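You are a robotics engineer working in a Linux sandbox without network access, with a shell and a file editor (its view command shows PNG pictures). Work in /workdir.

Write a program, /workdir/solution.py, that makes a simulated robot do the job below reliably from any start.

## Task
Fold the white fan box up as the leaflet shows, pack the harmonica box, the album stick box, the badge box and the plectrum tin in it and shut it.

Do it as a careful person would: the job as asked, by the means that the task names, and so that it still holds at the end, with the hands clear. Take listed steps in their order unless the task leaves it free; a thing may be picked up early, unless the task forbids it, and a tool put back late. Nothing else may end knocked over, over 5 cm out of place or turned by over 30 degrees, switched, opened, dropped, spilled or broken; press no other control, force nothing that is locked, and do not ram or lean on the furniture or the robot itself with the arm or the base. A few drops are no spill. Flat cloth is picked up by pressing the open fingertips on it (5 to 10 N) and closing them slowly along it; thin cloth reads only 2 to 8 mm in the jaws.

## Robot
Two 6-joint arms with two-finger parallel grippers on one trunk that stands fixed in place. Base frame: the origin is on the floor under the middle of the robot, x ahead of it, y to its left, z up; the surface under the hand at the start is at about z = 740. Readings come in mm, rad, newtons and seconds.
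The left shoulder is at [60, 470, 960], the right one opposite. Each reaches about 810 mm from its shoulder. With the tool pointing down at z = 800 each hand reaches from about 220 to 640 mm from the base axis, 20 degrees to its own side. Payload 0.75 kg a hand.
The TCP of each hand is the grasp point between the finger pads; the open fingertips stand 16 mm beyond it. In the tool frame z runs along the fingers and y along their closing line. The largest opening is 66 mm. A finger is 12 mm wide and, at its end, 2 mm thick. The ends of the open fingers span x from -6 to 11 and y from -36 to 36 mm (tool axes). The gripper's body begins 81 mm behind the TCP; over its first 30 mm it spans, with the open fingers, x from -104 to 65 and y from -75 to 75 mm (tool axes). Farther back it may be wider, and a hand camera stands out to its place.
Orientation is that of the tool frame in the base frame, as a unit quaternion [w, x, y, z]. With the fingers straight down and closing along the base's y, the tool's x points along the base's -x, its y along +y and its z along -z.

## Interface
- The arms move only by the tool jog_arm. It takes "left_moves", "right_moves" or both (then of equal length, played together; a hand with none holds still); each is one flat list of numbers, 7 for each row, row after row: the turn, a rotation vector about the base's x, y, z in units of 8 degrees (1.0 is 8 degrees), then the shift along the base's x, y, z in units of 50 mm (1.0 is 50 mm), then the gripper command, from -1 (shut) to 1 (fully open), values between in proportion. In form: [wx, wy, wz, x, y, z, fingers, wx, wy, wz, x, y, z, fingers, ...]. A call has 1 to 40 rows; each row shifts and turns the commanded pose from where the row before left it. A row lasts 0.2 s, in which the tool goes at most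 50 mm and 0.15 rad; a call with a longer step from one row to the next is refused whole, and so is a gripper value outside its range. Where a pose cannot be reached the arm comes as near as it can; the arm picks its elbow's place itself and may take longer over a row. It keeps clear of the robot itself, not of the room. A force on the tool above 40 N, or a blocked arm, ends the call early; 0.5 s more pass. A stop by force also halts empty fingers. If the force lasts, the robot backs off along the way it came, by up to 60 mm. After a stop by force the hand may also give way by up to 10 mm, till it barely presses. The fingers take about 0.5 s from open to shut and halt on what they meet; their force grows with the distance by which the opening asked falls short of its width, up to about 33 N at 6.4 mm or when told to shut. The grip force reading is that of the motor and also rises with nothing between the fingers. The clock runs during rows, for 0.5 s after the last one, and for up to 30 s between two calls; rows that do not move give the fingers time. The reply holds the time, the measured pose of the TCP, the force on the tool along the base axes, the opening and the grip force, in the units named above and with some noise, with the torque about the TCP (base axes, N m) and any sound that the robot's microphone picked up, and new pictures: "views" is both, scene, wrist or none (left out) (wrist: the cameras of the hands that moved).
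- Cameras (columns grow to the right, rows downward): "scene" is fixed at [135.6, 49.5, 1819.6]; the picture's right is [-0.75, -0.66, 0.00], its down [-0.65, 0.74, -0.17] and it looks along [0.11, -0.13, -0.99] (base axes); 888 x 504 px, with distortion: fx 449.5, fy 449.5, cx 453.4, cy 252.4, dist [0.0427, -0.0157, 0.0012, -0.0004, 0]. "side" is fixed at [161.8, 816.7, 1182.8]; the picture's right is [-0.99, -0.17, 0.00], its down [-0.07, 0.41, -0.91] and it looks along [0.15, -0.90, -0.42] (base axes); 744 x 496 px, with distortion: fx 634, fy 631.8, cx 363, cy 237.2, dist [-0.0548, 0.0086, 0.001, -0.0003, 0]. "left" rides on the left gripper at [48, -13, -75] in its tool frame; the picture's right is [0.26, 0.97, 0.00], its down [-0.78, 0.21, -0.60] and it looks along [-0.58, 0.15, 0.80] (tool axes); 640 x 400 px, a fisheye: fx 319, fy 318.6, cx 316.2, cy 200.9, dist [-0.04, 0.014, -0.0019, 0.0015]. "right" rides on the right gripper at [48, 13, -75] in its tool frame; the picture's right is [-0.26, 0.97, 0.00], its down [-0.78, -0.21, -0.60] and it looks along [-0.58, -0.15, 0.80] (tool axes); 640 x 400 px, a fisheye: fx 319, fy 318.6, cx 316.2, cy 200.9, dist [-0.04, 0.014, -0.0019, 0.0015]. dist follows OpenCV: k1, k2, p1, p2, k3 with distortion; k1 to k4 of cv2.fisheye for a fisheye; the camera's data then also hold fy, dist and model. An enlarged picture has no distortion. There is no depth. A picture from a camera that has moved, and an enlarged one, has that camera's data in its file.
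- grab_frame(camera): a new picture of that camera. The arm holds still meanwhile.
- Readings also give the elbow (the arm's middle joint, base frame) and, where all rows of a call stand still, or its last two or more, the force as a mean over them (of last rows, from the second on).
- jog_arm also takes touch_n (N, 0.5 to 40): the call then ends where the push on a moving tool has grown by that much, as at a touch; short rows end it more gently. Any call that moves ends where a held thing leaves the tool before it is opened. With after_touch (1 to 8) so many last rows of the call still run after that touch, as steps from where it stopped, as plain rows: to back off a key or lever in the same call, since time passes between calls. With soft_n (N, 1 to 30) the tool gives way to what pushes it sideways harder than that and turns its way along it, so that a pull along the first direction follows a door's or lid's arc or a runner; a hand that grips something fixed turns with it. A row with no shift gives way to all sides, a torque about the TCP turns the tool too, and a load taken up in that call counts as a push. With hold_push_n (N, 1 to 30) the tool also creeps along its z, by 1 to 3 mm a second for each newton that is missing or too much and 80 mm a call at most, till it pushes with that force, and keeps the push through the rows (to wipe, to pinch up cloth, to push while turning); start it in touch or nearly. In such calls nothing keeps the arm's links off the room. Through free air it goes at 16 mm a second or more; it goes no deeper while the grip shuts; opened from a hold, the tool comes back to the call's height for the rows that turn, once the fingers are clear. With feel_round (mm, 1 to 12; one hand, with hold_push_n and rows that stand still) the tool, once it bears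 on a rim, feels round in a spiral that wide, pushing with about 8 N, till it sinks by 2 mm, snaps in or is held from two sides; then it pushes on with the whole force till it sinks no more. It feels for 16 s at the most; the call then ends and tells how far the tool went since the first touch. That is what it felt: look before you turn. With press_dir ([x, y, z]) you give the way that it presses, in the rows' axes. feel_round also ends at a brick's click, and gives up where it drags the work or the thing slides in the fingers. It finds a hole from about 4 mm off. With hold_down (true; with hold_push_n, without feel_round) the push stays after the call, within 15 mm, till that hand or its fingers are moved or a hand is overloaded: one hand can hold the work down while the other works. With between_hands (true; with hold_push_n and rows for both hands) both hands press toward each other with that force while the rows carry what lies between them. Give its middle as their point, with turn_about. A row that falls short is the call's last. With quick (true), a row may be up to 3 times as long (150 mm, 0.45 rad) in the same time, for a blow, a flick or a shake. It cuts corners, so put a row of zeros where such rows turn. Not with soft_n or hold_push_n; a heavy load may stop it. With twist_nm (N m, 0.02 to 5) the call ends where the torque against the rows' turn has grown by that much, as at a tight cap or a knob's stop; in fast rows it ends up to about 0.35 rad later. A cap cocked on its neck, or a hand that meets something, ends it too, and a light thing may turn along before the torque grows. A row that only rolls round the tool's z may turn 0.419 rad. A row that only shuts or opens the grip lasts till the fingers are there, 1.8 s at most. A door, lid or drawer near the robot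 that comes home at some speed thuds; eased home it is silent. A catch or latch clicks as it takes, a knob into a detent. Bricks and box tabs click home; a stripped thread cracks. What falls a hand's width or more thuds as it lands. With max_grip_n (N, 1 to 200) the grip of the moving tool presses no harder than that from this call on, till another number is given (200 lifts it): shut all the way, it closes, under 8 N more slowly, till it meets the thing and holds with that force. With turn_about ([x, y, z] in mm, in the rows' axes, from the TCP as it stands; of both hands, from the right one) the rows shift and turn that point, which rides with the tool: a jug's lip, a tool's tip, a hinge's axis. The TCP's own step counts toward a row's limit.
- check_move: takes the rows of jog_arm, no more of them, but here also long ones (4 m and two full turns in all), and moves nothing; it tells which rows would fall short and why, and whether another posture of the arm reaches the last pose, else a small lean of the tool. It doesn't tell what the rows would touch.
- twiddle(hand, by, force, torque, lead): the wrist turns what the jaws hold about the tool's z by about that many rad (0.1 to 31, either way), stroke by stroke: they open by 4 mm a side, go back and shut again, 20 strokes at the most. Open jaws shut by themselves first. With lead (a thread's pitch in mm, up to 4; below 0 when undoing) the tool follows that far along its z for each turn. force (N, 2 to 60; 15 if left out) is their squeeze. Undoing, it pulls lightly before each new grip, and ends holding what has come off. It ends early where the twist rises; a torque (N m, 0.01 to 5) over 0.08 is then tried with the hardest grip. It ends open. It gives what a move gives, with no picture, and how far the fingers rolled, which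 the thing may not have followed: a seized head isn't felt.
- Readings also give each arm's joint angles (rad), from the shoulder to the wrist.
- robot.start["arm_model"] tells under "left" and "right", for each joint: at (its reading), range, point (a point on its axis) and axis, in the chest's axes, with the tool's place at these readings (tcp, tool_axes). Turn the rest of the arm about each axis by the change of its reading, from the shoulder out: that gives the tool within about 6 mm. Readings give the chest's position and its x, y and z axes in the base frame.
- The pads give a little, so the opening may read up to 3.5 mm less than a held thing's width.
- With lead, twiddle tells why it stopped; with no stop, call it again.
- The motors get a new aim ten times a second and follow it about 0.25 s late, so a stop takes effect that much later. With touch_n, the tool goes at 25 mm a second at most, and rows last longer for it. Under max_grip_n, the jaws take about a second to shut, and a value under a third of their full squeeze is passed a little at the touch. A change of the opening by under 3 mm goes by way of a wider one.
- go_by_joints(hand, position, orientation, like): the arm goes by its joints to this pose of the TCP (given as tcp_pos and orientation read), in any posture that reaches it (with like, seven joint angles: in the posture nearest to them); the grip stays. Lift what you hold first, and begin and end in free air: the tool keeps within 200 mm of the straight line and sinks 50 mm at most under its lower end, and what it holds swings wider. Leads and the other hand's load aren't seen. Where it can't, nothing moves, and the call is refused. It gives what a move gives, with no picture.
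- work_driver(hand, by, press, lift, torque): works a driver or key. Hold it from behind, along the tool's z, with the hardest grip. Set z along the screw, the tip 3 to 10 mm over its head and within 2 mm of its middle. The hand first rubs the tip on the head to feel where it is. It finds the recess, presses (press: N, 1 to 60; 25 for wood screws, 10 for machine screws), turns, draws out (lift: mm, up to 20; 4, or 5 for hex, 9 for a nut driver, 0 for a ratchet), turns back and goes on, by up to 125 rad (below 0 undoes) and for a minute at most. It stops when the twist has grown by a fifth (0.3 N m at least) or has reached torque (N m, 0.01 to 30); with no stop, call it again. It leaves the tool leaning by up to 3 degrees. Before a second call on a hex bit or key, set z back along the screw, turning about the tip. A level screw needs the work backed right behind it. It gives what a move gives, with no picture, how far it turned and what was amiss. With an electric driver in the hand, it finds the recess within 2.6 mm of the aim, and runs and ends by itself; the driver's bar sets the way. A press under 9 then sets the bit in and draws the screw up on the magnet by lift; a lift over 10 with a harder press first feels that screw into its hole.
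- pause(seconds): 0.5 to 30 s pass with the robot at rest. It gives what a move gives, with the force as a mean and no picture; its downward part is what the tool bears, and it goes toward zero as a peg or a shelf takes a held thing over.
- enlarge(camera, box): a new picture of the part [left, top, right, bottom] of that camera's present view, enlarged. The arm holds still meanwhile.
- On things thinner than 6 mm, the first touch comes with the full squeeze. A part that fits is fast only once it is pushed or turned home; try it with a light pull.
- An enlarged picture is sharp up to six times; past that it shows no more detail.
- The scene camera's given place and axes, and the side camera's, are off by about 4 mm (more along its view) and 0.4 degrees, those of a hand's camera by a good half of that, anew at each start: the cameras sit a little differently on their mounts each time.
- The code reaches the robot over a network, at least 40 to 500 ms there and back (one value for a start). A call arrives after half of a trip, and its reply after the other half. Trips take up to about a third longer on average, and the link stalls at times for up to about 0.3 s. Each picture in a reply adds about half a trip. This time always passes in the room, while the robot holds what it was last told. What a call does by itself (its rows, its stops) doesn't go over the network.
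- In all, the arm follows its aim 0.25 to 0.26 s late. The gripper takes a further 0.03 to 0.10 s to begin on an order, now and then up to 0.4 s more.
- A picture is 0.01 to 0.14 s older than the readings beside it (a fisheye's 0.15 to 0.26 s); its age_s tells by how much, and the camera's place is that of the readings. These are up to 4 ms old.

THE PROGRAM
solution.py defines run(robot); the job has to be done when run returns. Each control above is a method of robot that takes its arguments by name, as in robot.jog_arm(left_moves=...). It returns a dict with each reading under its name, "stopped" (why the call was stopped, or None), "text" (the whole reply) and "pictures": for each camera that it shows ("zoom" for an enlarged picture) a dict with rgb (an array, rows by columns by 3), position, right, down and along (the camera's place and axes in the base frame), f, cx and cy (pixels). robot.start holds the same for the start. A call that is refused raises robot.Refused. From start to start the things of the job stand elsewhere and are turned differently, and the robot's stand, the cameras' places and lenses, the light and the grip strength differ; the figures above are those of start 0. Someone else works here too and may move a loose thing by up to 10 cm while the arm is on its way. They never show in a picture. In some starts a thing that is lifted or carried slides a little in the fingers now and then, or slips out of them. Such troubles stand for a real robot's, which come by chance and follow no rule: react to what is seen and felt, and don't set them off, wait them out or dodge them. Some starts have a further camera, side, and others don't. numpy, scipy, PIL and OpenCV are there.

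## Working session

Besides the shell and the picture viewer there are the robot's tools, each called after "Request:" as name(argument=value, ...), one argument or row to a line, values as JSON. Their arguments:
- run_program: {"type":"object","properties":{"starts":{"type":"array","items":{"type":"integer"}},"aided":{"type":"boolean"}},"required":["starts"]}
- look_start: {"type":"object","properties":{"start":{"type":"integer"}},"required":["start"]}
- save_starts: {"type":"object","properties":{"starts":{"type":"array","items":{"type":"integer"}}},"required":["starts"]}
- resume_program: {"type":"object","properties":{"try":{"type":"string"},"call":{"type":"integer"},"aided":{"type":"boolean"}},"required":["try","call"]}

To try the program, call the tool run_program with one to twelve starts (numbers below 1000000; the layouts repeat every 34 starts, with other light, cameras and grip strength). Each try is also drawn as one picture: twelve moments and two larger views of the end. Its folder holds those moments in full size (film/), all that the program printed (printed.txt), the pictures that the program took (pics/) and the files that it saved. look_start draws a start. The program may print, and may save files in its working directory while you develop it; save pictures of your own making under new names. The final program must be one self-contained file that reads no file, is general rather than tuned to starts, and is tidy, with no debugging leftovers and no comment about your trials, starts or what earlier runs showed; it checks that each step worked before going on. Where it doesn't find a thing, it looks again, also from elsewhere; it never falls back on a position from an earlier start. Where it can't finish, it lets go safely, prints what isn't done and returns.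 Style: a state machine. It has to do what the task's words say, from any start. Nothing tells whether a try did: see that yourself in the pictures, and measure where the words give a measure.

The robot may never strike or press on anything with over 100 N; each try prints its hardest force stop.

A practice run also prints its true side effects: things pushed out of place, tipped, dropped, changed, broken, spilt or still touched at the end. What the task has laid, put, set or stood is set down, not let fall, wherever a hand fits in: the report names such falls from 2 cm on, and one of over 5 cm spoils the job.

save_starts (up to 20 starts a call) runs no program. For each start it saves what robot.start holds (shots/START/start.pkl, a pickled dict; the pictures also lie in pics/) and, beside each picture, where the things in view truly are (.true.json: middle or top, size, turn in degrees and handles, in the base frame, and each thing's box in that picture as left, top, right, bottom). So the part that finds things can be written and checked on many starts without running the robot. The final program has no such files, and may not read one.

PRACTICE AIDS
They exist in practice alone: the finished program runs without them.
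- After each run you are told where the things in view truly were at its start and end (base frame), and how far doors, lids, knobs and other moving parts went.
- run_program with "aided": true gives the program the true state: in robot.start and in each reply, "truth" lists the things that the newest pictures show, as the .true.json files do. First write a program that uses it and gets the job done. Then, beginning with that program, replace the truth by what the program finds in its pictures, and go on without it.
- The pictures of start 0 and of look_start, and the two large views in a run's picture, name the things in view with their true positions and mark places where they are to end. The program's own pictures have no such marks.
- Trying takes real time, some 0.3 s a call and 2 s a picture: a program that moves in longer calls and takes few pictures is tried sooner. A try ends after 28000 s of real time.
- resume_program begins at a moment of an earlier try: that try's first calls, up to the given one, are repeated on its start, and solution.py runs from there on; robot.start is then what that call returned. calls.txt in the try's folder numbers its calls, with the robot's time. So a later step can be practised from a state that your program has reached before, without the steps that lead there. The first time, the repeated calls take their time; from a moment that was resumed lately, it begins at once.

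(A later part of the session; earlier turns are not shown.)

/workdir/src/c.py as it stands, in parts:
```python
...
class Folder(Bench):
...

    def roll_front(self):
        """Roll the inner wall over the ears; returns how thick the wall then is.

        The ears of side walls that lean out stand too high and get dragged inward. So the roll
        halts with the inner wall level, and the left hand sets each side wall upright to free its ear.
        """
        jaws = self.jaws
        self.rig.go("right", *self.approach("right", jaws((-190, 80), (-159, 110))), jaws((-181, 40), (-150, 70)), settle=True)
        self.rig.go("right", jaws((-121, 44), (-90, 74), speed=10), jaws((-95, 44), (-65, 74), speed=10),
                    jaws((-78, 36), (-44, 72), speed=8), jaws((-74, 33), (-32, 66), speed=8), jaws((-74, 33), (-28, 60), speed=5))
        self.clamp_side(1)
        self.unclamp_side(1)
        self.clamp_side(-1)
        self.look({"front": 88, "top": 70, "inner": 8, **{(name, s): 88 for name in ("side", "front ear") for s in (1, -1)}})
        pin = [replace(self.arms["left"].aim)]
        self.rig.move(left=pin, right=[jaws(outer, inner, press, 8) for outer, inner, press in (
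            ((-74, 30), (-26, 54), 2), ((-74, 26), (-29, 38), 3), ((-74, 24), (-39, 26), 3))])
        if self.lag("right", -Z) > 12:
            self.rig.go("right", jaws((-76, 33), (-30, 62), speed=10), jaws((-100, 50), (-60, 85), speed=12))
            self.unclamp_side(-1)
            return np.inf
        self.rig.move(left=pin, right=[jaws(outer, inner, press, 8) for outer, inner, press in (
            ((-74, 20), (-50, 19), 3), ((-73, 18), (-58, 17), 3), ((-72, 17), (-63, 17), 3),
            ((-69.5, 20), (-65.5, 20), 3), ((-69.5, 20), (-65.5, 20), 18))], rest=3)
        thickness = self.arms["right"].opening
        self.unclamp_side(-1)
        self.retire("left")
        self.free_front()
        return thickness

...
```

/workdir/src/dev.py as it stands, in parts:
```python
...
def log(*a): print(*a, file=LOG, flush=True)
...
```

Request:
run_program(
  starts=[0,8,16,5],
  aided=true,
)

```text
start 0: the program ran to its end; ended at 572 s after 325 calls; force stops 0; side effects: none; picture: runs/057_start0/film.png
truly, at the start (base frame, mm): white fan box middle [412.0, -129.0, 750.0], turned 0.0 degrees; harmonica box middle [359.0, 318.0, 760.0], turned 108.0 degrees; white fan box inside top [412.0, -127.0, 752.0], turned 0.0 degrees; album stick box middle [311.0, -363.0, 758.0], turned -176.0 degrees; badge box middle [394.0, -443.0, 758.0], turned -158.0 degrees; plectrum tin middle [282.0, 212.0, 758.0], turned -55.0 degrees; white fan box left lid wing middle [308.0, 64.0, 750.0], turned to 0.0 degrees (shut 90.0, open 0.0); white fan box lid middle [412.0, 61.0, 750.0], turned to 0.0 degrees (shut 90.0, open 0.0); white fan box left back ear middle [298.0, -32.0, 750.0], turned to 0.0 degrees (shut 90.0, open 0.0); white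 fan box back wall middle [412.0, -31.0, 750.0], turned to -0.0 degrees (shut 90.0, open 0.0); packing project board middle [397.0, -70.0, 744.0], turned -90.0 degrees; white fan box lid flap middle [412.0, 148.0, 750.0], turned to 0.0 degrees (shut 90.0, open 0.0); white fan box left side middle [297.0, -129.0, 750.0], turned to 0.0 degrees (shut 90.0, open 0.0); white fan box right lid wing middle [516.0, 64.0, 750.0], turned to 0.0 degrees (shut 90.0, open 0.0); white fan box right back ear middle [526.0, -32.0, 750.0], turned to 0.0 degrees (shut 90.0, open 0.0); white fan box right side middle [527.0, -129.0, 750.0], turned to 0.0 degrees (shut 90.0, open 0.0)
truly, at the end (base frame, mm): white fan box middle [405.0, -91.0, 750.0], turned 0.0 degrees; harmonica box middle [532.0, 261.0, 760.0], turned 90.0 degrees; white fan box inside top [405.0, -89.0, 752.0], turned 0.0 degrees; album stick box middle [311.0, -363.0, 758.0], turned -176.0 degrees; badge box middle [394.0, -443.0, 758.0], turned -158.0 degrees; plectrum tin middle [282.0, 212.0, 758.0], turned -55.0 degrees; white fan box left lid wing middle [320.0, 92.0, 802.0], turned to 87.4 degrees (shut 90.0, open 0.0); white fan box left side middle [316.0, -90.0, 776.0], turned to 91.0 degrees (shut 90.0, open 0.0); white fan box left front ear middle [345.0, -159.0, 776.0], turned to 89.6 degrees (shut 90.0, open 0.0); white fan box lid flap middle [405.0, 168.0, 819.0], turned to 46.5 degrees (shut 90.0, open 0.0); white fan box wall top middle [404.0, -159.0, 802.0], turned to 80.5 degrees (shut 90.0, open 0.0); white fan box front wall middle [404.0, -162.0, 776.0], turned to 89.5 degrees (shut 90.0, open 0.0); white fan box inner wall middle [404.0, -155.0, 777.0], turned to 98.6 degrees (shut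 90.0, open 0.0); white fan box left back ear middle [345.0, -25.0, 775.0], turned to 95.0 degrees (shut 90.0, open 0.0); white fan box lid middle [405.0, 94.0, 782.0], turned to -0.3 degrees (shut 90.0, open 0.0); packing project board middle [396.0, -70.0, 744.0], turned -90.0 degrees
truly, parts that move: white fan box left lid wing turns from 90 (shut) to 0 (open) degrees: 0 at the start, 0 to 90 on the way, 87.4 at the end; white fan box lid turns from 90 (shut) to 0 (open) degrees: 0 at the start, -1.3 to 11.1 on the way, -0.3 at the end; white fan box left back ear turns from 90 (shut) to 0 (open) degrees: 0 at the start, -0.8 to 172 on the way, 95 at the end; white fan box back wall turns from 90 (shut) to 0 (open) degrees: -0 at the start, -0.9 to 1.2 on the way, -0 at the end; white fan box lid flap turns from 90 (shut) to 0 (open) degrees: 0 at the start, 0 to 46.5 on the way, 46.5 at the end; white fan box left side turns from 90 (shut) to 0 (open) degrees: 0 at the start, 0 to 91.5 on the way, 91 at the end; white fan box right lid wing turns from 90 (shut) to 0 (open) degrees: 0 at the start, 0 to 84.1 on the way, 84 at the end; white fan box right back ear turns from 90 (shut) to 0 (open) degrees: 0 at the start, -0.5 to 172 on the way, 93.1 at the end
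roll: the inner wall is not down against the front wall

start 8: the program ran to its end; ended at 514 s after 293 calls; force stops 0; side effects: none; picture: runs/057_start8/film.png
truly, at the start (base frame, mm): white fan box middle [512.0, -179.0, 750.0], turned 0.0 degrees; harmonica box middle [522.0, 289.0, 758.0], turned 171.0 degrees; white fan box inside top [512.0, -177.0, 752.0], turned 0.0 degrees; album stick box middle [380.0, -358.0, 758.0], turned -97.0 degrees; badge box middle [624.0, -425.0, 758.0], turned 52.0 degrees; plectrum tin middle [510.0, 194.0, 758.0], turned -61.0 degrees; white fan box left front ear middle [397.0, -276.0, 750.0], turned to -0.0 degrees (shut 90.0, open 0.0); white fan box inner wall middle [512.0, -333.0, 750.0], turned to 0.0 degrees (shut 90.0, open 0.0); white fan box wall top middle [512.0, -305.0, 750.0], turned to -0.0 degrees (shut 90.0, open 0.0); white fan box front wall middle [512.0, -276.0, 750.0], turned to -0.0 degrees (shut 90.0, open 0.0); white fan box left side middle [397.0, -179.0, 750.0], turned to 0.0 degrees (shut 90.0, open 0.0); white fan box left lid wing middle [408.0, 14.0, 750.0], turned to 0.0 degrees (shut 90.0, open 0.0); white fan box right front ear middle [626.0, -276.0, 750.0], turned to -0.0 degrees (shut 90.0, open 0.0); white fan box left back ear middle [397.0, -82.0, 750.0], turned to 0.0 degrees (shut 90.0, open 0.0); packing project board middle [497.0, -120.0, 744.0], turned -90.0 degrees; white fan box lid flap middle [512.0, 98.0, 750.0], turned to 0.0 degrees (shut 90.0, open 0.0)
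truly, at the end (base frame, mm): white fan box middle [394.0, -96.0, 750.0], turned 0.0 degrees; harmonica box middle [522.0, 290.0, 757.0], turned 172.0 degrees; white fan box inside top [394.0, -94.0, 752.0], turned 0.0 degrees; album stick box middle [380.0, -358.0, 758.0], turned -97.0 degrees; badge box middle [624.0, -425.0, 758.0], turned 52.0 degrees; plectrum tin middle [628.0, 221.0, 758.0], turned -113.0 degrees; white fan box left lid wing middle [307.0, 87.0, 801.0], turned to 86.5 degrees (shut 90.0, open 0.0); white fan box left side middle [305.0, -96.0, 776.0], turned to 89.1 degrees (shut 90.0, open 0.0); white fan box left front ear middle [334.0, -164.0, 776.0], turned to 89.6 degrees (shut 90.0, open 0.0); white fan box lid flap middle [393.0, 163.0, 818.0], turned to 46.7 degrees (shut 90.0, open 0.0); white fan box wall top middle [394.0, -164.0, 802.0], turned to 86.0 degrees (shut 90.0, open 0.0); white fan box front wall middle [394.0, -167.0, 776.0], turned to 89.4 degrees (shut 90.0, open 0.0); white fan box inner wall middle [394.0, -160.0, 777.0], turned to 93.2 degrees (shut 90.0, open 0.0); white fan box left back ear middle [333.0, -29.0, 776.0], turned to 92.3 degrees (shut 90.0, open 0.0); white fan box lid middle [393.0, 89.0, 782.0], turned to -0.3 degrees (shut 90.0, open 0.0); white fan box right front ear middle [454.0, -164.0, 776.0], turned to 89.6 degrees (shut 90.0, open 0.0)
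truly, parts that move: white fan box left front ear turns from 90 (shut) to 0 (open) degrees: -0 at the start, -1.4 to 130.1 on the way, 89.6 at the end; white fan box inner wall turns from 90 (shut) to 0 (open) degrees: 0 at the start, -0.1 to 107.7 on the way, 93.2 at the end; white fan box wall top turns from 90 (shut) to 0 (open) degrees: -0 at the start, -0 to 98.3 on the way, 86 at the end; white fan box front wall turns from 90 (shut) to 0 (open) degrees: -0 at the start, -0 to 95.5 on the way, 89.4 at the end; white fan box left side turns from 90 (shut) to 0 (open) degrees: 0 at the start, 0 to 90.1 on the way, 89.1 at the end; white fan box left lid wing turns from 90 (shut) to 0 (open) degrees: 0 at the start, 0 to 89.8 on the way, 86.5 at the end; white fan box right front ear turns from 90 (shut) to 0 (open) degrees: -0 at the start, -0.9 to 129.9 on the way, 89.6 at the end; white fan box left back ear turns from 90 (shut) to 0 (open) degrees: 0 at the start, -5.5 to 172 on the way, 92.3 at the end

start 16: the program ran to its end; ended at 371 s after 237 calls; force stops 0; side effects: none; picture: runs/057_start16/film.png
truly, at the start (base frame, mm): white fan box middle [352.0, -26.0, 750.0], turned 0.0 degrees; harmonica box middle [426.0, 330.0, 760.0], turned -152.0 degrees; white fan box inside top [352.0, -24.0, 752.0], turned 0.0 degrees; album stick box middle [465.0, -314.0, 758.0], turned -162.0 degrees; badge box middle [217.0, -307.0, 758.0], turned 101.0 degrees; plectrum tin middle [314.0, 319.0, 758.0], turned 42.0 degrees; white fan box inner wall middle [352.0, -181.0, 750.0], turned to -0.0 degrees (shut 90.0, open 0.0); white fan box wall top middle [352.0, -152.0, 750.0], turned to -0.0 degrees (shut 90.0, open 0.0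); white fan box left back ear middle [237.0, 70.0, 750.0], turned to 0.0 degrees (shut 90.0, open 0.0); white fan box front wall middle [352.0, -123.0, 750.0], turned to -0.0 degrees (shut 90.0, open 0.0); white fan box left lid wing middle [248.0, 166.0, 750.0], turned to 0.0 degrees (shut 90.0, open 0.0); white fan box left front ear middle [237.0, -124.0, 750.0], turned to -0.0 degrees (shut 90.0, open 0.0); white fan box back wall middle [352.0, 71.0, 750.0], turned to -0.0 degrees (shut 90.0, open 0.0); white fan box lid middle [351.0, 163.0, 750.0], turned to 0.0 degrees (shut 90.0, open 0.0); packing project board middle [337.0, 33.0, 744.0], turned -90.0 degrees; white fan box left side middle [237.0, -26.0, 750.0], turned to 0.0 degrees (shut 90.0, open 0.0)
truly, at the end (base frame, mm): white fan box middle [393.0, -48.0, 750.0], turned 5.0 degrees; harmonica box middle [442.0, 373.0, 760.0], turned -135.0 degrees; white fan box inside top [392.0, -46.0, 752.0], turned 5.0 degrees; album stick box middle [465.0, -314.0, 758.0], turned -162.0 degrees; badge box middle [217.0, -306.0, 758.0], turned 101.0 degrees; plectrum tin middle [314.0, 319.0, 758.0], turned 42.0 degrees; white fan box inner wall middle [399.0, -131.0, 816.0], turned to 39.4 degrees (shut 90.0, open 0.0); white fan box wall top middle [401.0, -149.0, 795.0], turned to 42.6 degrees (shut 90.0, open 0.0); white fan box front wall middle [400.0, -135.0, 771.0], turned to 53.3 degrees (shut 90.0, open 0.0); white fan box right front ear middle [472.0, -113.0, 786.0], turned to 83.8 degrees (shut 90.0, open 0.0); white fan box left side middle [294.0, -56.0, 774.0], turned to 67.4 degrees (shut 90.0, open 0.0); white fan box left front ear middle [327.0, -126.0, 785.0], turned to 80.5 degrees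 (shut 90.0, open 0.0); white fan box left back ear middle [306.0, 34.0, 782.0], turned to 45.1 degrees (shut 90.0, open 0.0); packing project board middle [336.0, 33.0, 744.0], turned -90.0 degrees; white fan box right side middle [492.0, -40.0, 774.0], turned to 64.3 degrees (shut 90.0, open 0.0); white fan box back wall middle [385.0, 49.0, 751.0], turned to 0.0 degrees (shut 90.0, open 0.0)
truly, parts that move: white fan box inner wall turns from 90 (shut) to 0 (open) degrees: -0 at the start, -0.3 to 70.9 on the way, 39.4 at the end; white fan box wall top turns from 90 (shut) to 0 (open) degrees: -0 at the start, -0 to 98.5 on the way, 42.6 at the end; white fan box left back ear turns from 90 (shut) to 0 (open) degrees: 0 at the start, -0.7 to 58.1 on the way, 45.1 at the end; white fan box front wall turns from 90 (shut) to 0 (open) degrees: -0 at the start, -0 to 99.2 on the way, 53.3 at the end; white fan box left lid wing turns from 90 (shut) to 0 (open) degrees: 0 at the start, 0 to 0.2 on the way, 0.2 at the end; white fan box left front ear turns from 90 (shut) to 0 (open) degrees: -0 at the start, -0.7 to 134.7 on the way, 80.5 at the end; white fan box back wall turns from 90 (shut) to 0 (open) degrees: -0 at the start, -0 to 1.1 on the way, 0 at the end; white fan box lid turns from 90 (shut) to 0 (open) degrees: 0 at the start, -0.2 to 0 on the way, -0.1 at the end
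roll: the inner wall is not down against the front wall
fault roll the inner wall is not down against the front wall

start 5: the program ran to its end; ended at 323 s after 205 calls; force stops 0; side effects: none; picture: runs/057_start5/film.png
truly, at the start (base frame, mm): white fan box middle [362.0, -79.0, 750.0], turned 0.0 degrees; harmonica box middle [460.0, 323.0, 760.0], turned 176.0 degrees; white fan box inside top [362.0, -77.0, 752.0], turned 0.0 degrees; album stick box middle [418.0, -374.0, 758.0], turned -84.0 degrees; badge box middle [479.0, -387.0, 758.0], turned -78.0 degrees; plectrum tin middle [297.0, 362.0, 758.0], turned -168.0 degrees; white fan box wall top middle [362.0, -205.0, 750.0], turned to -0.0 degrees (shut 90.0, open 0.0); white fan box front wall middle [362.0, -176.0, 750.0], turned to -0.0 degrees (shut 90.0, open 0.0); white fan box inner wall middle [362.0, -233.0, 750.0], turned to -0.0 degrees (shut 90.0, open 0.0); white fan box right front ear middle [477.0, -176.0, 750.0], turned to -0.0 degrees (shut 90.0, open 0.0); white fan box right side middle [477.0, -79.0, 750.0], turned to 0.0 degrees (shut 90.0, open 0.0); white fan box left front ear middle [247.0, -176.0, 750.0], turned to -0.0 degrees (shut 90.0, open 0.0); box leaflet middle [633.0, -77.0, 873.0], turned -94.0 degrees; packing project board middle [347.0, -20.0, 744.0], turned -90.0 degrees; white fan box left side middle [247.0, -79.0, 750.0], turned to 0.0 degrees (shut 90.0, open 0.0); white fan box left lid wing middle [258.0, 114.0, 750.0], turned to 0.0 degrees (shut 90.0, open 0.0)
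truly, at the end (base frame, mm): white fan box middle [391.0, -72.0, 750.0], turned 1.0 degrees; harmonica box middle [460.0, 323.0, 760.0], turned 176.0 degrees; white fan box inside top [391.0, -70.0, 752.0], turned 1.0 degrees; album stick box middle [418.0, -374.0, 758.0], turned -84.0 degrees; badge box middle [479.0, -387.0, 758.0], turned -78.0 degrees; plectrum tin middle [297.0, 362.0, 758.0], turned -168.0 degrees; white fan box inner wall middle [392.0, -149.0, 812.0], turned to 37.1 degrees (shut 90.0, open 0.0); white fan box wall top middle [393.0, -171.0, 796.0], turned to 54.9 degrees (shut 90.0, open 0.0); white fan box front wall middle [393.0, -158.0, 772.0], turned to 55.8 degrees (shut 90.0, open 0.0); white fan box right front ear middle [464.0, -144.0, 785.0], turned to 80.1 degrees (shut 90.0, open 0.0); white fan box left front ear middle [321.0, -147.0, 785.0], turned to 79.1 degrees (shut 90.0, open 0.0); white fan box right side middle [490.0, -71.0, 774.0], turned to 68.2 degrees (shut 90.0, open 0.0); white fan box left side middle [293.0, -73.0, 774.0], turned to 69.0 degrees (shut 90.0, open 0.0); packing project board middle [347.0, -20.0, 744.0], turned -90.0 degrees; white fan box right back ear middle [469.0, 16.0, 782.0], turned to 48.5 degrees (shut 90.0, open 0.0); white fan box left back ear middle [313.0, 13.0, 782.0], turned to 51.2 degrees (shut 90.0, open 0.0)
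truly, parts that move: white fan box wall top turns from 90 (shut) to 0 (open) degrees: -0 at the start, -0 to 97.3 on the way, 54.9 at the end; white fan box front wall turns from 90 (shut) to 0 (open) degrees: -0 at the start, -0 to 98.3 on the way, 55.8 at the end; white fan box inner wall turns from 90 (shut) to 0 (open) degrees: -0 at the start, -0.5 to 65.6 on the way, 37.1 at the end; white fan box right front ear turns from 90 (shut) to 0 (open) degrees: -0 at the start, -0.3 to 134.2 on the way, 80.1 at the end; white fan box right side turns from 90 (shut) to 0 (open) degrees: 0 at the start, 0 to 90.4 on the way, 68.2 at the end; white fan box left front ear turns from 90 (shut) to 0 (open) degrees: -0 at the start, -0.7 to 134 on the way, 79.1 at the end; white fan box left side turns from 90 (shut) to 0 (open) degrees: 0 at the start, 0 to 90 on the way, 69 at the end; white fan box left lid wing turns from 90 (shut) to 0 (open) degrees: 0 at the start, 0 to 0.1 on the way, 0 at the end
roll: the left hand is not where it was sent
fault roll the inner wall is not down against the front wall
```

```bash
cd /workdir; cat > tools/lg.sh <<'E'
#!/bin/bash
# lg.sh run_start from-regex nlines
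sed -n "/$2/,\$p" /workdir/runs/$1/log.txt | sed 's/ [rl]be=[0-9-]*//g; s/ g [0-9]\.[0-9]$//; s/  */ /g; s/ t0//; s/\.0,/,/g; s/, 750.0\]/]/' | awk '/^ true/{printf " |%s\n",substr($0,6);p=0;next}{if(p)print "";printf "%s",$0;p=1}END{print ""}' | cut -c1-${4:-200} | head -$3
E
chmod +x tools/lg.sh; for s in 0 8 16 5; do echo S$s; tools/lg.sh 057_start$s '=== roll' 22 | sed -n '5,22p' | sed 's/roll_front/rf/;s/_side//'; done
```

```text
S0
[151] 279s rf:1026 r [ 10.3 -61.8 55.9] err [ 4.3 -0.8 1.9] F [-0.8 -2.4 3.3] w 49.3 | [408, -95] 1.0 wt=62 iw=4 fw=83 rfe=108 lfe=108 rs=60
[153] 280s rf:1026 r [ 10.5 -53.8 53.4] err [ 4.5 -0.8 3.9] F [-0.4 -2.2 -0.4] w 54.3 | [408, -95] 1.0 wt=62 iw=4 fw=92 rfe=124 lfe=123 rs=64
[155] 282s rf:1026 r [ 10.8 -49.6 52.2] err [4.8 1.4 5.7] F [-1. -1.5 3.1] w 54.6 | [408, -95] 1.0 wt=61 iw=4 fw=98 rfe=134 lfe=134 rs=68
[157] 287s clamp:1009 l [107. 24.7 19.2] err [-2.1 -3.3 -1.1] F [-1. 1.8 0.7] w 56.6 | [409, -94] 1.0 wt=62 iw=4 rs=68 fw=98 rfe=134 lfe=134 ls=68
[159] 290s clamp:1011 l [92.8 31.9 7.6] err [ 1. 3.9 -0.5] F [ 5.6 -5.8 5.7] w 15.4 | [409, -91] 1.0 wt=68 iw=5 rs=86 fw=91 rfe=98 lfe=128 ls=69
[161] 295s unclamp:1015 l [103.6 28.8 92.2] err [-0.4 0.8 -0.9] F [ 2.3 -1.5 -1.4] w 62.5 | [409, -91] 1.0 wt=68 iw=5 fw=91 rfe=98 rs=85 lfe=128 ls=69
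[163] 299s clamp:1009 l [-109.4 30.6 19.1] err [-0.4 2.6 -1.1] F [ 0. -1.1 0.9] w 55.5 | [409, -91] 1.0 wt=68 iw=5 ls=69 fw=90 rfe=97 lfe=127 rs=85
[165] 303s clamp:1011 l [-97. 29.2 8.7] err [-5.3 1.2 0.6] F [-7. 8.9 17.3] w 18.5 | [408, -90] 1.0 wt=69 iw=6 ls=88 fw=90 rfe=96 lfe=91 rs=85
[167] look [405.8 -94.4] 0.9 s-=88 s+=85 fe+=88 fe-=88 be+=48 be-=44 front=89 top=66 inner=7 216/0.83 216/0.83 cpu 0.4 | [408, -90] 1.0 wt=69 iw=6 ls=88 fw=90 rfe=96 lfe=91 rs=85
[168] 305s rf:1033 l [-95. 25.7 8.1] err [-3.5 0.8 0. ] F [-5.2 5.1 13.4] w 14.7
[168] 305s rf:1033 r [ 10.2 -50.8 44.3] err [ 4.2 -0.8 2.3] F [-1.6 -1.6 3.2] w 54.5 | [408, -90] 1.0 wt=81 iw=9 fw=90 ls=88 rfe=96 lfe=91 rs=88
[170] 306s rf:1033 l [-95. 25.6 8.1] err [-3.5 0.7 0. ] F [-4.6 4.4 13.4] w 14.7
[170] 306s rf:1033 r [ 9.4 -49.8 35.4] err [3.4 1.7 3.4] F [-1. -0.8 4.1] w 47.2 | [408, -91] 1.0 wt=95 iw=14 fw=91 ls=90 rfe=94 lfe=92 rs=90
[172] 308s rf:1033 l [-94.8 25.5 8.1] err [-3.4 0.6 0.1] F [-4.3 5.8 14.2] w 14.8
[172] 308s rf:1033 r [ 6.7 -52.4 27.2] err [0.7 4.1 2.2] F [-0.4 -0.7 4.2] w 38.2 | [409, -90] 2.0 iw=36 wt=98 fw=90 ls=90 rfe=92 lfe=91 rs=90
 STOP stopped in row 1 (right hand): the held thing left the tool; the commanded pose is now the measured one []
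[174] 310s rf:1039 l [-94.6 25.7 8.5] err [0. 0. 0.] F [-1.3 2.4 3.1] w 15.7
[174] 310s rf:1039 r [ 8.6 -58.1 23. ] err [0. 0. 0.] F [1.5 0.2 2.6] w 24.2 | [409, -89] 2.0 iw=56 fw=90 wt=98 ls=90 rfe=90 lfe=90 rs=90
S8
[165] 286s rf:1026 r [ 8.5 -63.7 55.9] err [ 2.5 -2.7 1.9] F [-2.4 -3.1 4.1] w 50.4 | [399, -98] 0.0 wt=62 iw=4 fw=82 rfe=106 lfe=106 rs=59 ls=59
[167] 287s rf:1026 r [ 7.8 -55.3 53. ] err [ 1.8 -2.3 3.5] F [-1.3 -2.6 1.1] w 52.8 | [399, -98] 0.0 wt=62 iw=4 fw=91 rfe=121 lfe=122 rs=63 ls=62
[169] 288s rf:1026 r [ 8.5 -52. 52.8] err [ 2.5 -1. 6.3] F [-1.8 -2.1 2.7] w 53.1 | [399, -98] 0.0 wt=61 iw=4 fw=96 rfe=130 lfe=130 rs=66 ls=65
[171] 292s clamp:1009 l [106.7 26.2 18.4] err [-2.3 -1.8 -1.9] F [-3.3 3. 1.3] w 56.3 | [400, -97] 0.0 wt=61 iw=4 rs=66 fw=95 rfe=129 lfe=129 ls=65
[173] 296s clamp:1011 l [95.4 30.4 9.3] err [3.7 2.4 1.3] F [ 5.7 -4.7 7.7] w 15.4 | [400, -94] 0.0 wt=66 iw=5 rs=85 fw=91 rfe=98 lfe=126 ls=65
[175] 300s unclamp:1015 l [104.1 30. 88.6] err [ 0.2 2. -4.4] F [ 0.6 -0.2 -1.2] w 61.9 | [399, -93] 0.0 wt=66 iw=5 fw=90 rfe=98 rs=85 lfe=125 ls=65
[177] 304s clamp:1009 l [-111.4 30. 15.6] err [-2.3 2. -4.6] F [-1.2 0.5 1.2] w 55.5 | [399, -92] 0.0 wt=66 iw=5 ls=65 fw=90 rfe=97 lfe=124 rs=85
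[179] 308s clamp:1011 l [-95.6 28. 9.1] err [-3.9 0. 1. ] F [-5.3 5.8 14. ] w 14.8 | [397, -91, 751.0] 2.0 t1 wt=66 iw=5 ls=87 fw=89 rfe=96 lfe=90 rs=84
[181] look [405.4 -91.5] 1.5 s-=88 s+=84 fe+=88 fe-=88 be+=49 be-=38 front=88 top=67 inner=5 161/0.80 161/0.81 cpu 0.4 | [397, -91, 751.0] 2.0 t1 wt=66 iw=5 ls=87 fw=89 rfe=96 lfe=90 rs=84
[182] 309s rf:1033 l [-92.8 24.1 8.4] err [-3.6 0.2 0.3] F [-4.7 4.5 11.9] w 14.9
[182] 309s rf:1033 r [ 7.8 -53.3 45.2] err [ 1.8 -3.3 3.2] F [-0.5 -2.2 4.2] w 53.2 | [397, -91, 753.0] 2.0 t3 wt=83 iw=8 fw=90 ls=89 rfe=97 lfe=90 rs=88
[184] 310s rf:1033 l [-92.5 23.8 8.8] err [-3.2 0. 0.8] F [-4.1 5.7 15.5] w 14.8
[184] 310s rf:1033 r [ 9.8 -53.4 35.9] err [ 3.8 -1.9 3.9] F [-2.1 -1.7 5.7] w 46.5 | [397, -91, 751.0] 2.0 t1 wt=96 iw=14 fw=90 ls=90 rfe=94 lfe=91 rs=90
[186] 312s rf:1033 l [-92.2 23.3 9.3] err [-3. -0.5 1.2] F [-3.2 4.6 13.5] w 14.7
[186] 312s rf:1033 r [ 8.5 -54.9 29.8] err [2.5 1.6 4.8] F [-0.9 0.1 5. ] w 35.2 | [398, -91] 1.0 wt=98 iw=31 fw=90 ls=90 rfe=91 lfe=90 rs=90
[188] 314s rf:1039 l [-92.1 23.2 8.8] err [-2.9 -0.6 0.7] F [-2.6 3.5 11.2] w 15.2
[188] 314s rf:1039 r [ 6.7 -60.5 21.9] err [0.7 1.5 2.4] F [-0.9 -1.4 2.4] w 23.5 | [398, -91, 753.0] 2.0 t2 iw=59 fw=90 wt=98 ls=90 rfe=90 lfe=90 rs=90
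[190] 315s rf:1039 l [-92. 23.2 8.8] err [-2.8 -0.6 0.7] F [-3. 3. 12.4] w 15.2
S16
[153] 264s rf:1026 r [ 7.2 -62.5 53.9] err [ 1.2 -1.5 -0.1] F [-1.4 -3.1 4.5] w 49.9 | [383, -74] 3.0 wt=64 iw=4 fw=84 rfe=110 lfe=110 rs=60
[155] 265s rf:1026 r [ 7.7 -53.2 52.3] err [ 1.7 -0.2 2.8] F [-1.4 -1.9 -0.8] w 53.4 | [383, -74] 3.0 wt=63 iw=4 fw=92 rfe=125 lfe=125 rs=64
[157] 267s rf:1026 r [ 7.7 -49.5 51.3] err [1.7 1.5 4.8] F [-1.8 -1.2 4. ] w 53.5 | [383, -74] 3.0 wt=63 iw=4 fw=97 rfe=135 lfe=134 rs=68
[159] 272s clamp:1009 l [105.4 25.5 19.8] err [-3.6 -2.5 -0.5] F [-2.8 2.6 1.8] w 55.7 | [384, -73] 3.0 wt=63 iw=4 rs=68 fw=97 rfe=135 lfe=135 ls=69
[161] 275s clamp:1011 l [93.3 28.6 10.7] err [1.6 0.6 2.6] F [ 5.9 -4.6 6.9] w 15.2 | [384, -71] 3.0 wt=70 iw=5 rs=89 fw=91 rfe=91 lfe=130 ls=70
[163] 279s unclamp:1015 l [102.2 27.3 90.3] err [-1.8 -0.7 -2.8] F [ 0.4 0.6 -1.2] w 61.5 | [383, -71] 3.0 wt=70 iw=5 fw=90 rfe=90 rs=88 lfe=130 ls=70
[165] 283s clamp:1009 l [-108.4 28.7 19.3] err [ 0.7 0.7 -0.9] F [ 0.3 -0.2 0.9] w 55.4 | [383, -71] 3.0 wt=70 iw=5 ls=70 fw=90 rfe=90 lfe=129 rs=88
[167] 286s clamp:1011 l [-92.2 28.2 10.4] err [-0.5 0.2 2.3] F [-3.3 6.9 17.8] w 15.3 | [382, -70] 3.0 wt=71 iw=5 ls=90 fw=90 rfe=90 lfe=90 rs=88
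[169] look [385.7 -76.7] 2.5 s+=88 s-=91 fe+=88 fe-=88 be+=47 be-=62 front=89 top=70 inner=6 219/0.86 219/0.86 cpu 0.4 | [382, -70] 3.0 wt=71 iw=5 ls=90 fw=90 rfe=90 lfe=90 rs=88
[170] 288s rf:1033 l [-90.7 25.4 10.4] err [-0.4 -0. 2.3] F [-3.8 4.9 15.7] w 15.3
[170] 288s rf:1033 r [ 7.6 -51.6 42.8] err [ 1.6 -1.6 0.8] F [-1.5 -1.9 3.9] w 53.4 | [382, -70] 3.0 wt=84 iw=6 fw=90 ls=90 rfe=90 lfe=90 rs=89
[172] 289s rf:1033 l [-90.7 25.4 10.4] err [-0.4 -0. 2.3] F [-2.6 5.1 16.3] w 15.2
[172] 289s rf:1033 r [ 6.6 -52.3 33.3] err [ 0.6 -0.8 1.3] F [-0.8 -2.4 4.6] w 47.2 | [382, -71] 3.0 wt=98 iw=13 fw=90 ls=90 rfe=90 lfe=90 rs=90
[174] 290s rf:1033 l [-90.6 25.2 10.4] err [-0.3 -0.2 2.3] F [-2.8 3.4 15.7] w 15.2
[174] 290s rf:1033 r [ 6.7 -55.9 28.1] err [0.7 0.6 3.1] F [-1.8 -2.9 6.5] w 35.1 | [382, -71] 3.0 wt=98 iw=34 fw=90 ls=90 rfe=90 lfe=90 rs=90
 STOP stopped in row 1 (right hand): the held thing left the tool; the commanded pose is now the measured one []
[176] 292s rf:1039 l [-91. 25.1 10.5] err [0. 0. 0.] F [-1.2 1. 3.9] w 15.9
[176] 292s rf:1039 r [ 7.1 -59.9 23. ] err [0. 0. 0.] F [0.1 2.1 2.2] w 27.0 | [382, -71] 3.0 iw=54 wt=97 fw=90 ls=90 rfe=90 lfe=90 rs=90
S5
[130] 223s rf:1026 r [ 7.6 -62. 53.6] err [ 1.6 -1. -0.4] F [-3.1 -2.9 3.2] w 49.4 | [390, -79] 1.0 wt=66 iw=3 fw=83 rfe=111 lfe=111 rs=61
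[132] 225s rf:1026 r [ 8.5 -53.8 52.6] err [ 2.5 -0.8 3.1] F [-1.2 -1.6 0.4] w 53.8 | [390, -79] 1.0 wt=64 iw=4 fw=91 rfe=124 lfe=123 rs=64
[134] 226s rf:1026 r [ 8.6 -49.6 51.3] err [2.6 1.4 4.8] F [-1.8 -2.1 4. ] w 54.3 | [390, -79] 1.0 wt=64 iw=4 fw=96 rfe=134 lfe=133 rs=68
[136] 230s clamp:1009 l [105.6 27.4 18.9] err [-3.5 -0.6 -1.4] F [-3.6 2.8 1.7] w 55.6 | [390, -79] 1.0 wt=64 iw=4 rs=68 fw=96 rfe=134 lfe=134 ls=69
 STOP stopped in row 14 (left hand): the held thing left the tool; the commanded pose is now the measured one []
[139] 235s clamp:1011 l [92.6 28.9 10. ] err [0.8 0.9 2. ] F [ 3.8 -2. 6. ] w 15.1 | [390, -76] 1.0 wt=69 iw=5 rs=86 fw=90 rfe=96 lfe=128 ls=69
[141] 239s unclamp:1015 l [110. 20.6 109.3] err [ 6. -7.4 16.3] F [ 0.4 -0.3 -2.3] w 61.7 | [391, -76] 0.0 wt=70 iw=5 fw=90 rfe=96 lfe=128 rs=86 ls=69
[143] 243s clamp:1009 l [-104.6 21.6 38.5] err [ 4.5 -6.4 18.2] F [0.2 0.4 0.6] w 56.1
FAULT the left hand is not where it was sent
[144] 244s recover:1437 l [-95.1 29.1 74.3] err [ 4.6 -7.2 16.2] F [ 1.5 -3.8 -2.5] w 66.1
[145] 246s retire:844 l [-93.3 31.3 188. ] err [ 6.5 -5. 18. ] F [-0.6 -0.9 -1.8] w 66.1
[147] 250s recover:1437 r [ 10.5 -60.6 81. ] err [2.1 0.9 6.9] F [ 1. 2.2 -1.3] w 65.6
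[148] 252s retire:844 r [ 11.9 -60.1 176.9] err [3.4 1.5 6.9] F [ 0.3 0.8 -2.2] w 65.6
=== roll [149] 253s
[150] look [389.9 -45. ] 0.8 s+=66 s-=66 fe+=63 fe-=62 be+=49 be-=44 front=50 top=35 69/0.20 221/0.70 cpu 0.4 | [391, -46] 0.0 lfe=78 ls=67 iw=1 wt=48 fw=55
[151] 258s hold:871 l [-0.8 36.9 13.8] err [-0.8 1.9 -1.9] F [-1.5 2.3 0.9] w 30.1
[152] 260s hold:872 l [ 1.2 35.2 8.5] err [1.2 0.2 1.8] F [ 4.3 -4.7 22.5] w 30.1
[153] look [389.5 -45. ] 0.8 s+=65 s-=66 fe+=78 fe-=61 be+=50 be-=37 front=58 top=38 202/0.80 201/0.79 cpu 0.4 | [391, -46] 0.0 rs=66 ls=67 fw=54 rfe=78 lfe=78
```

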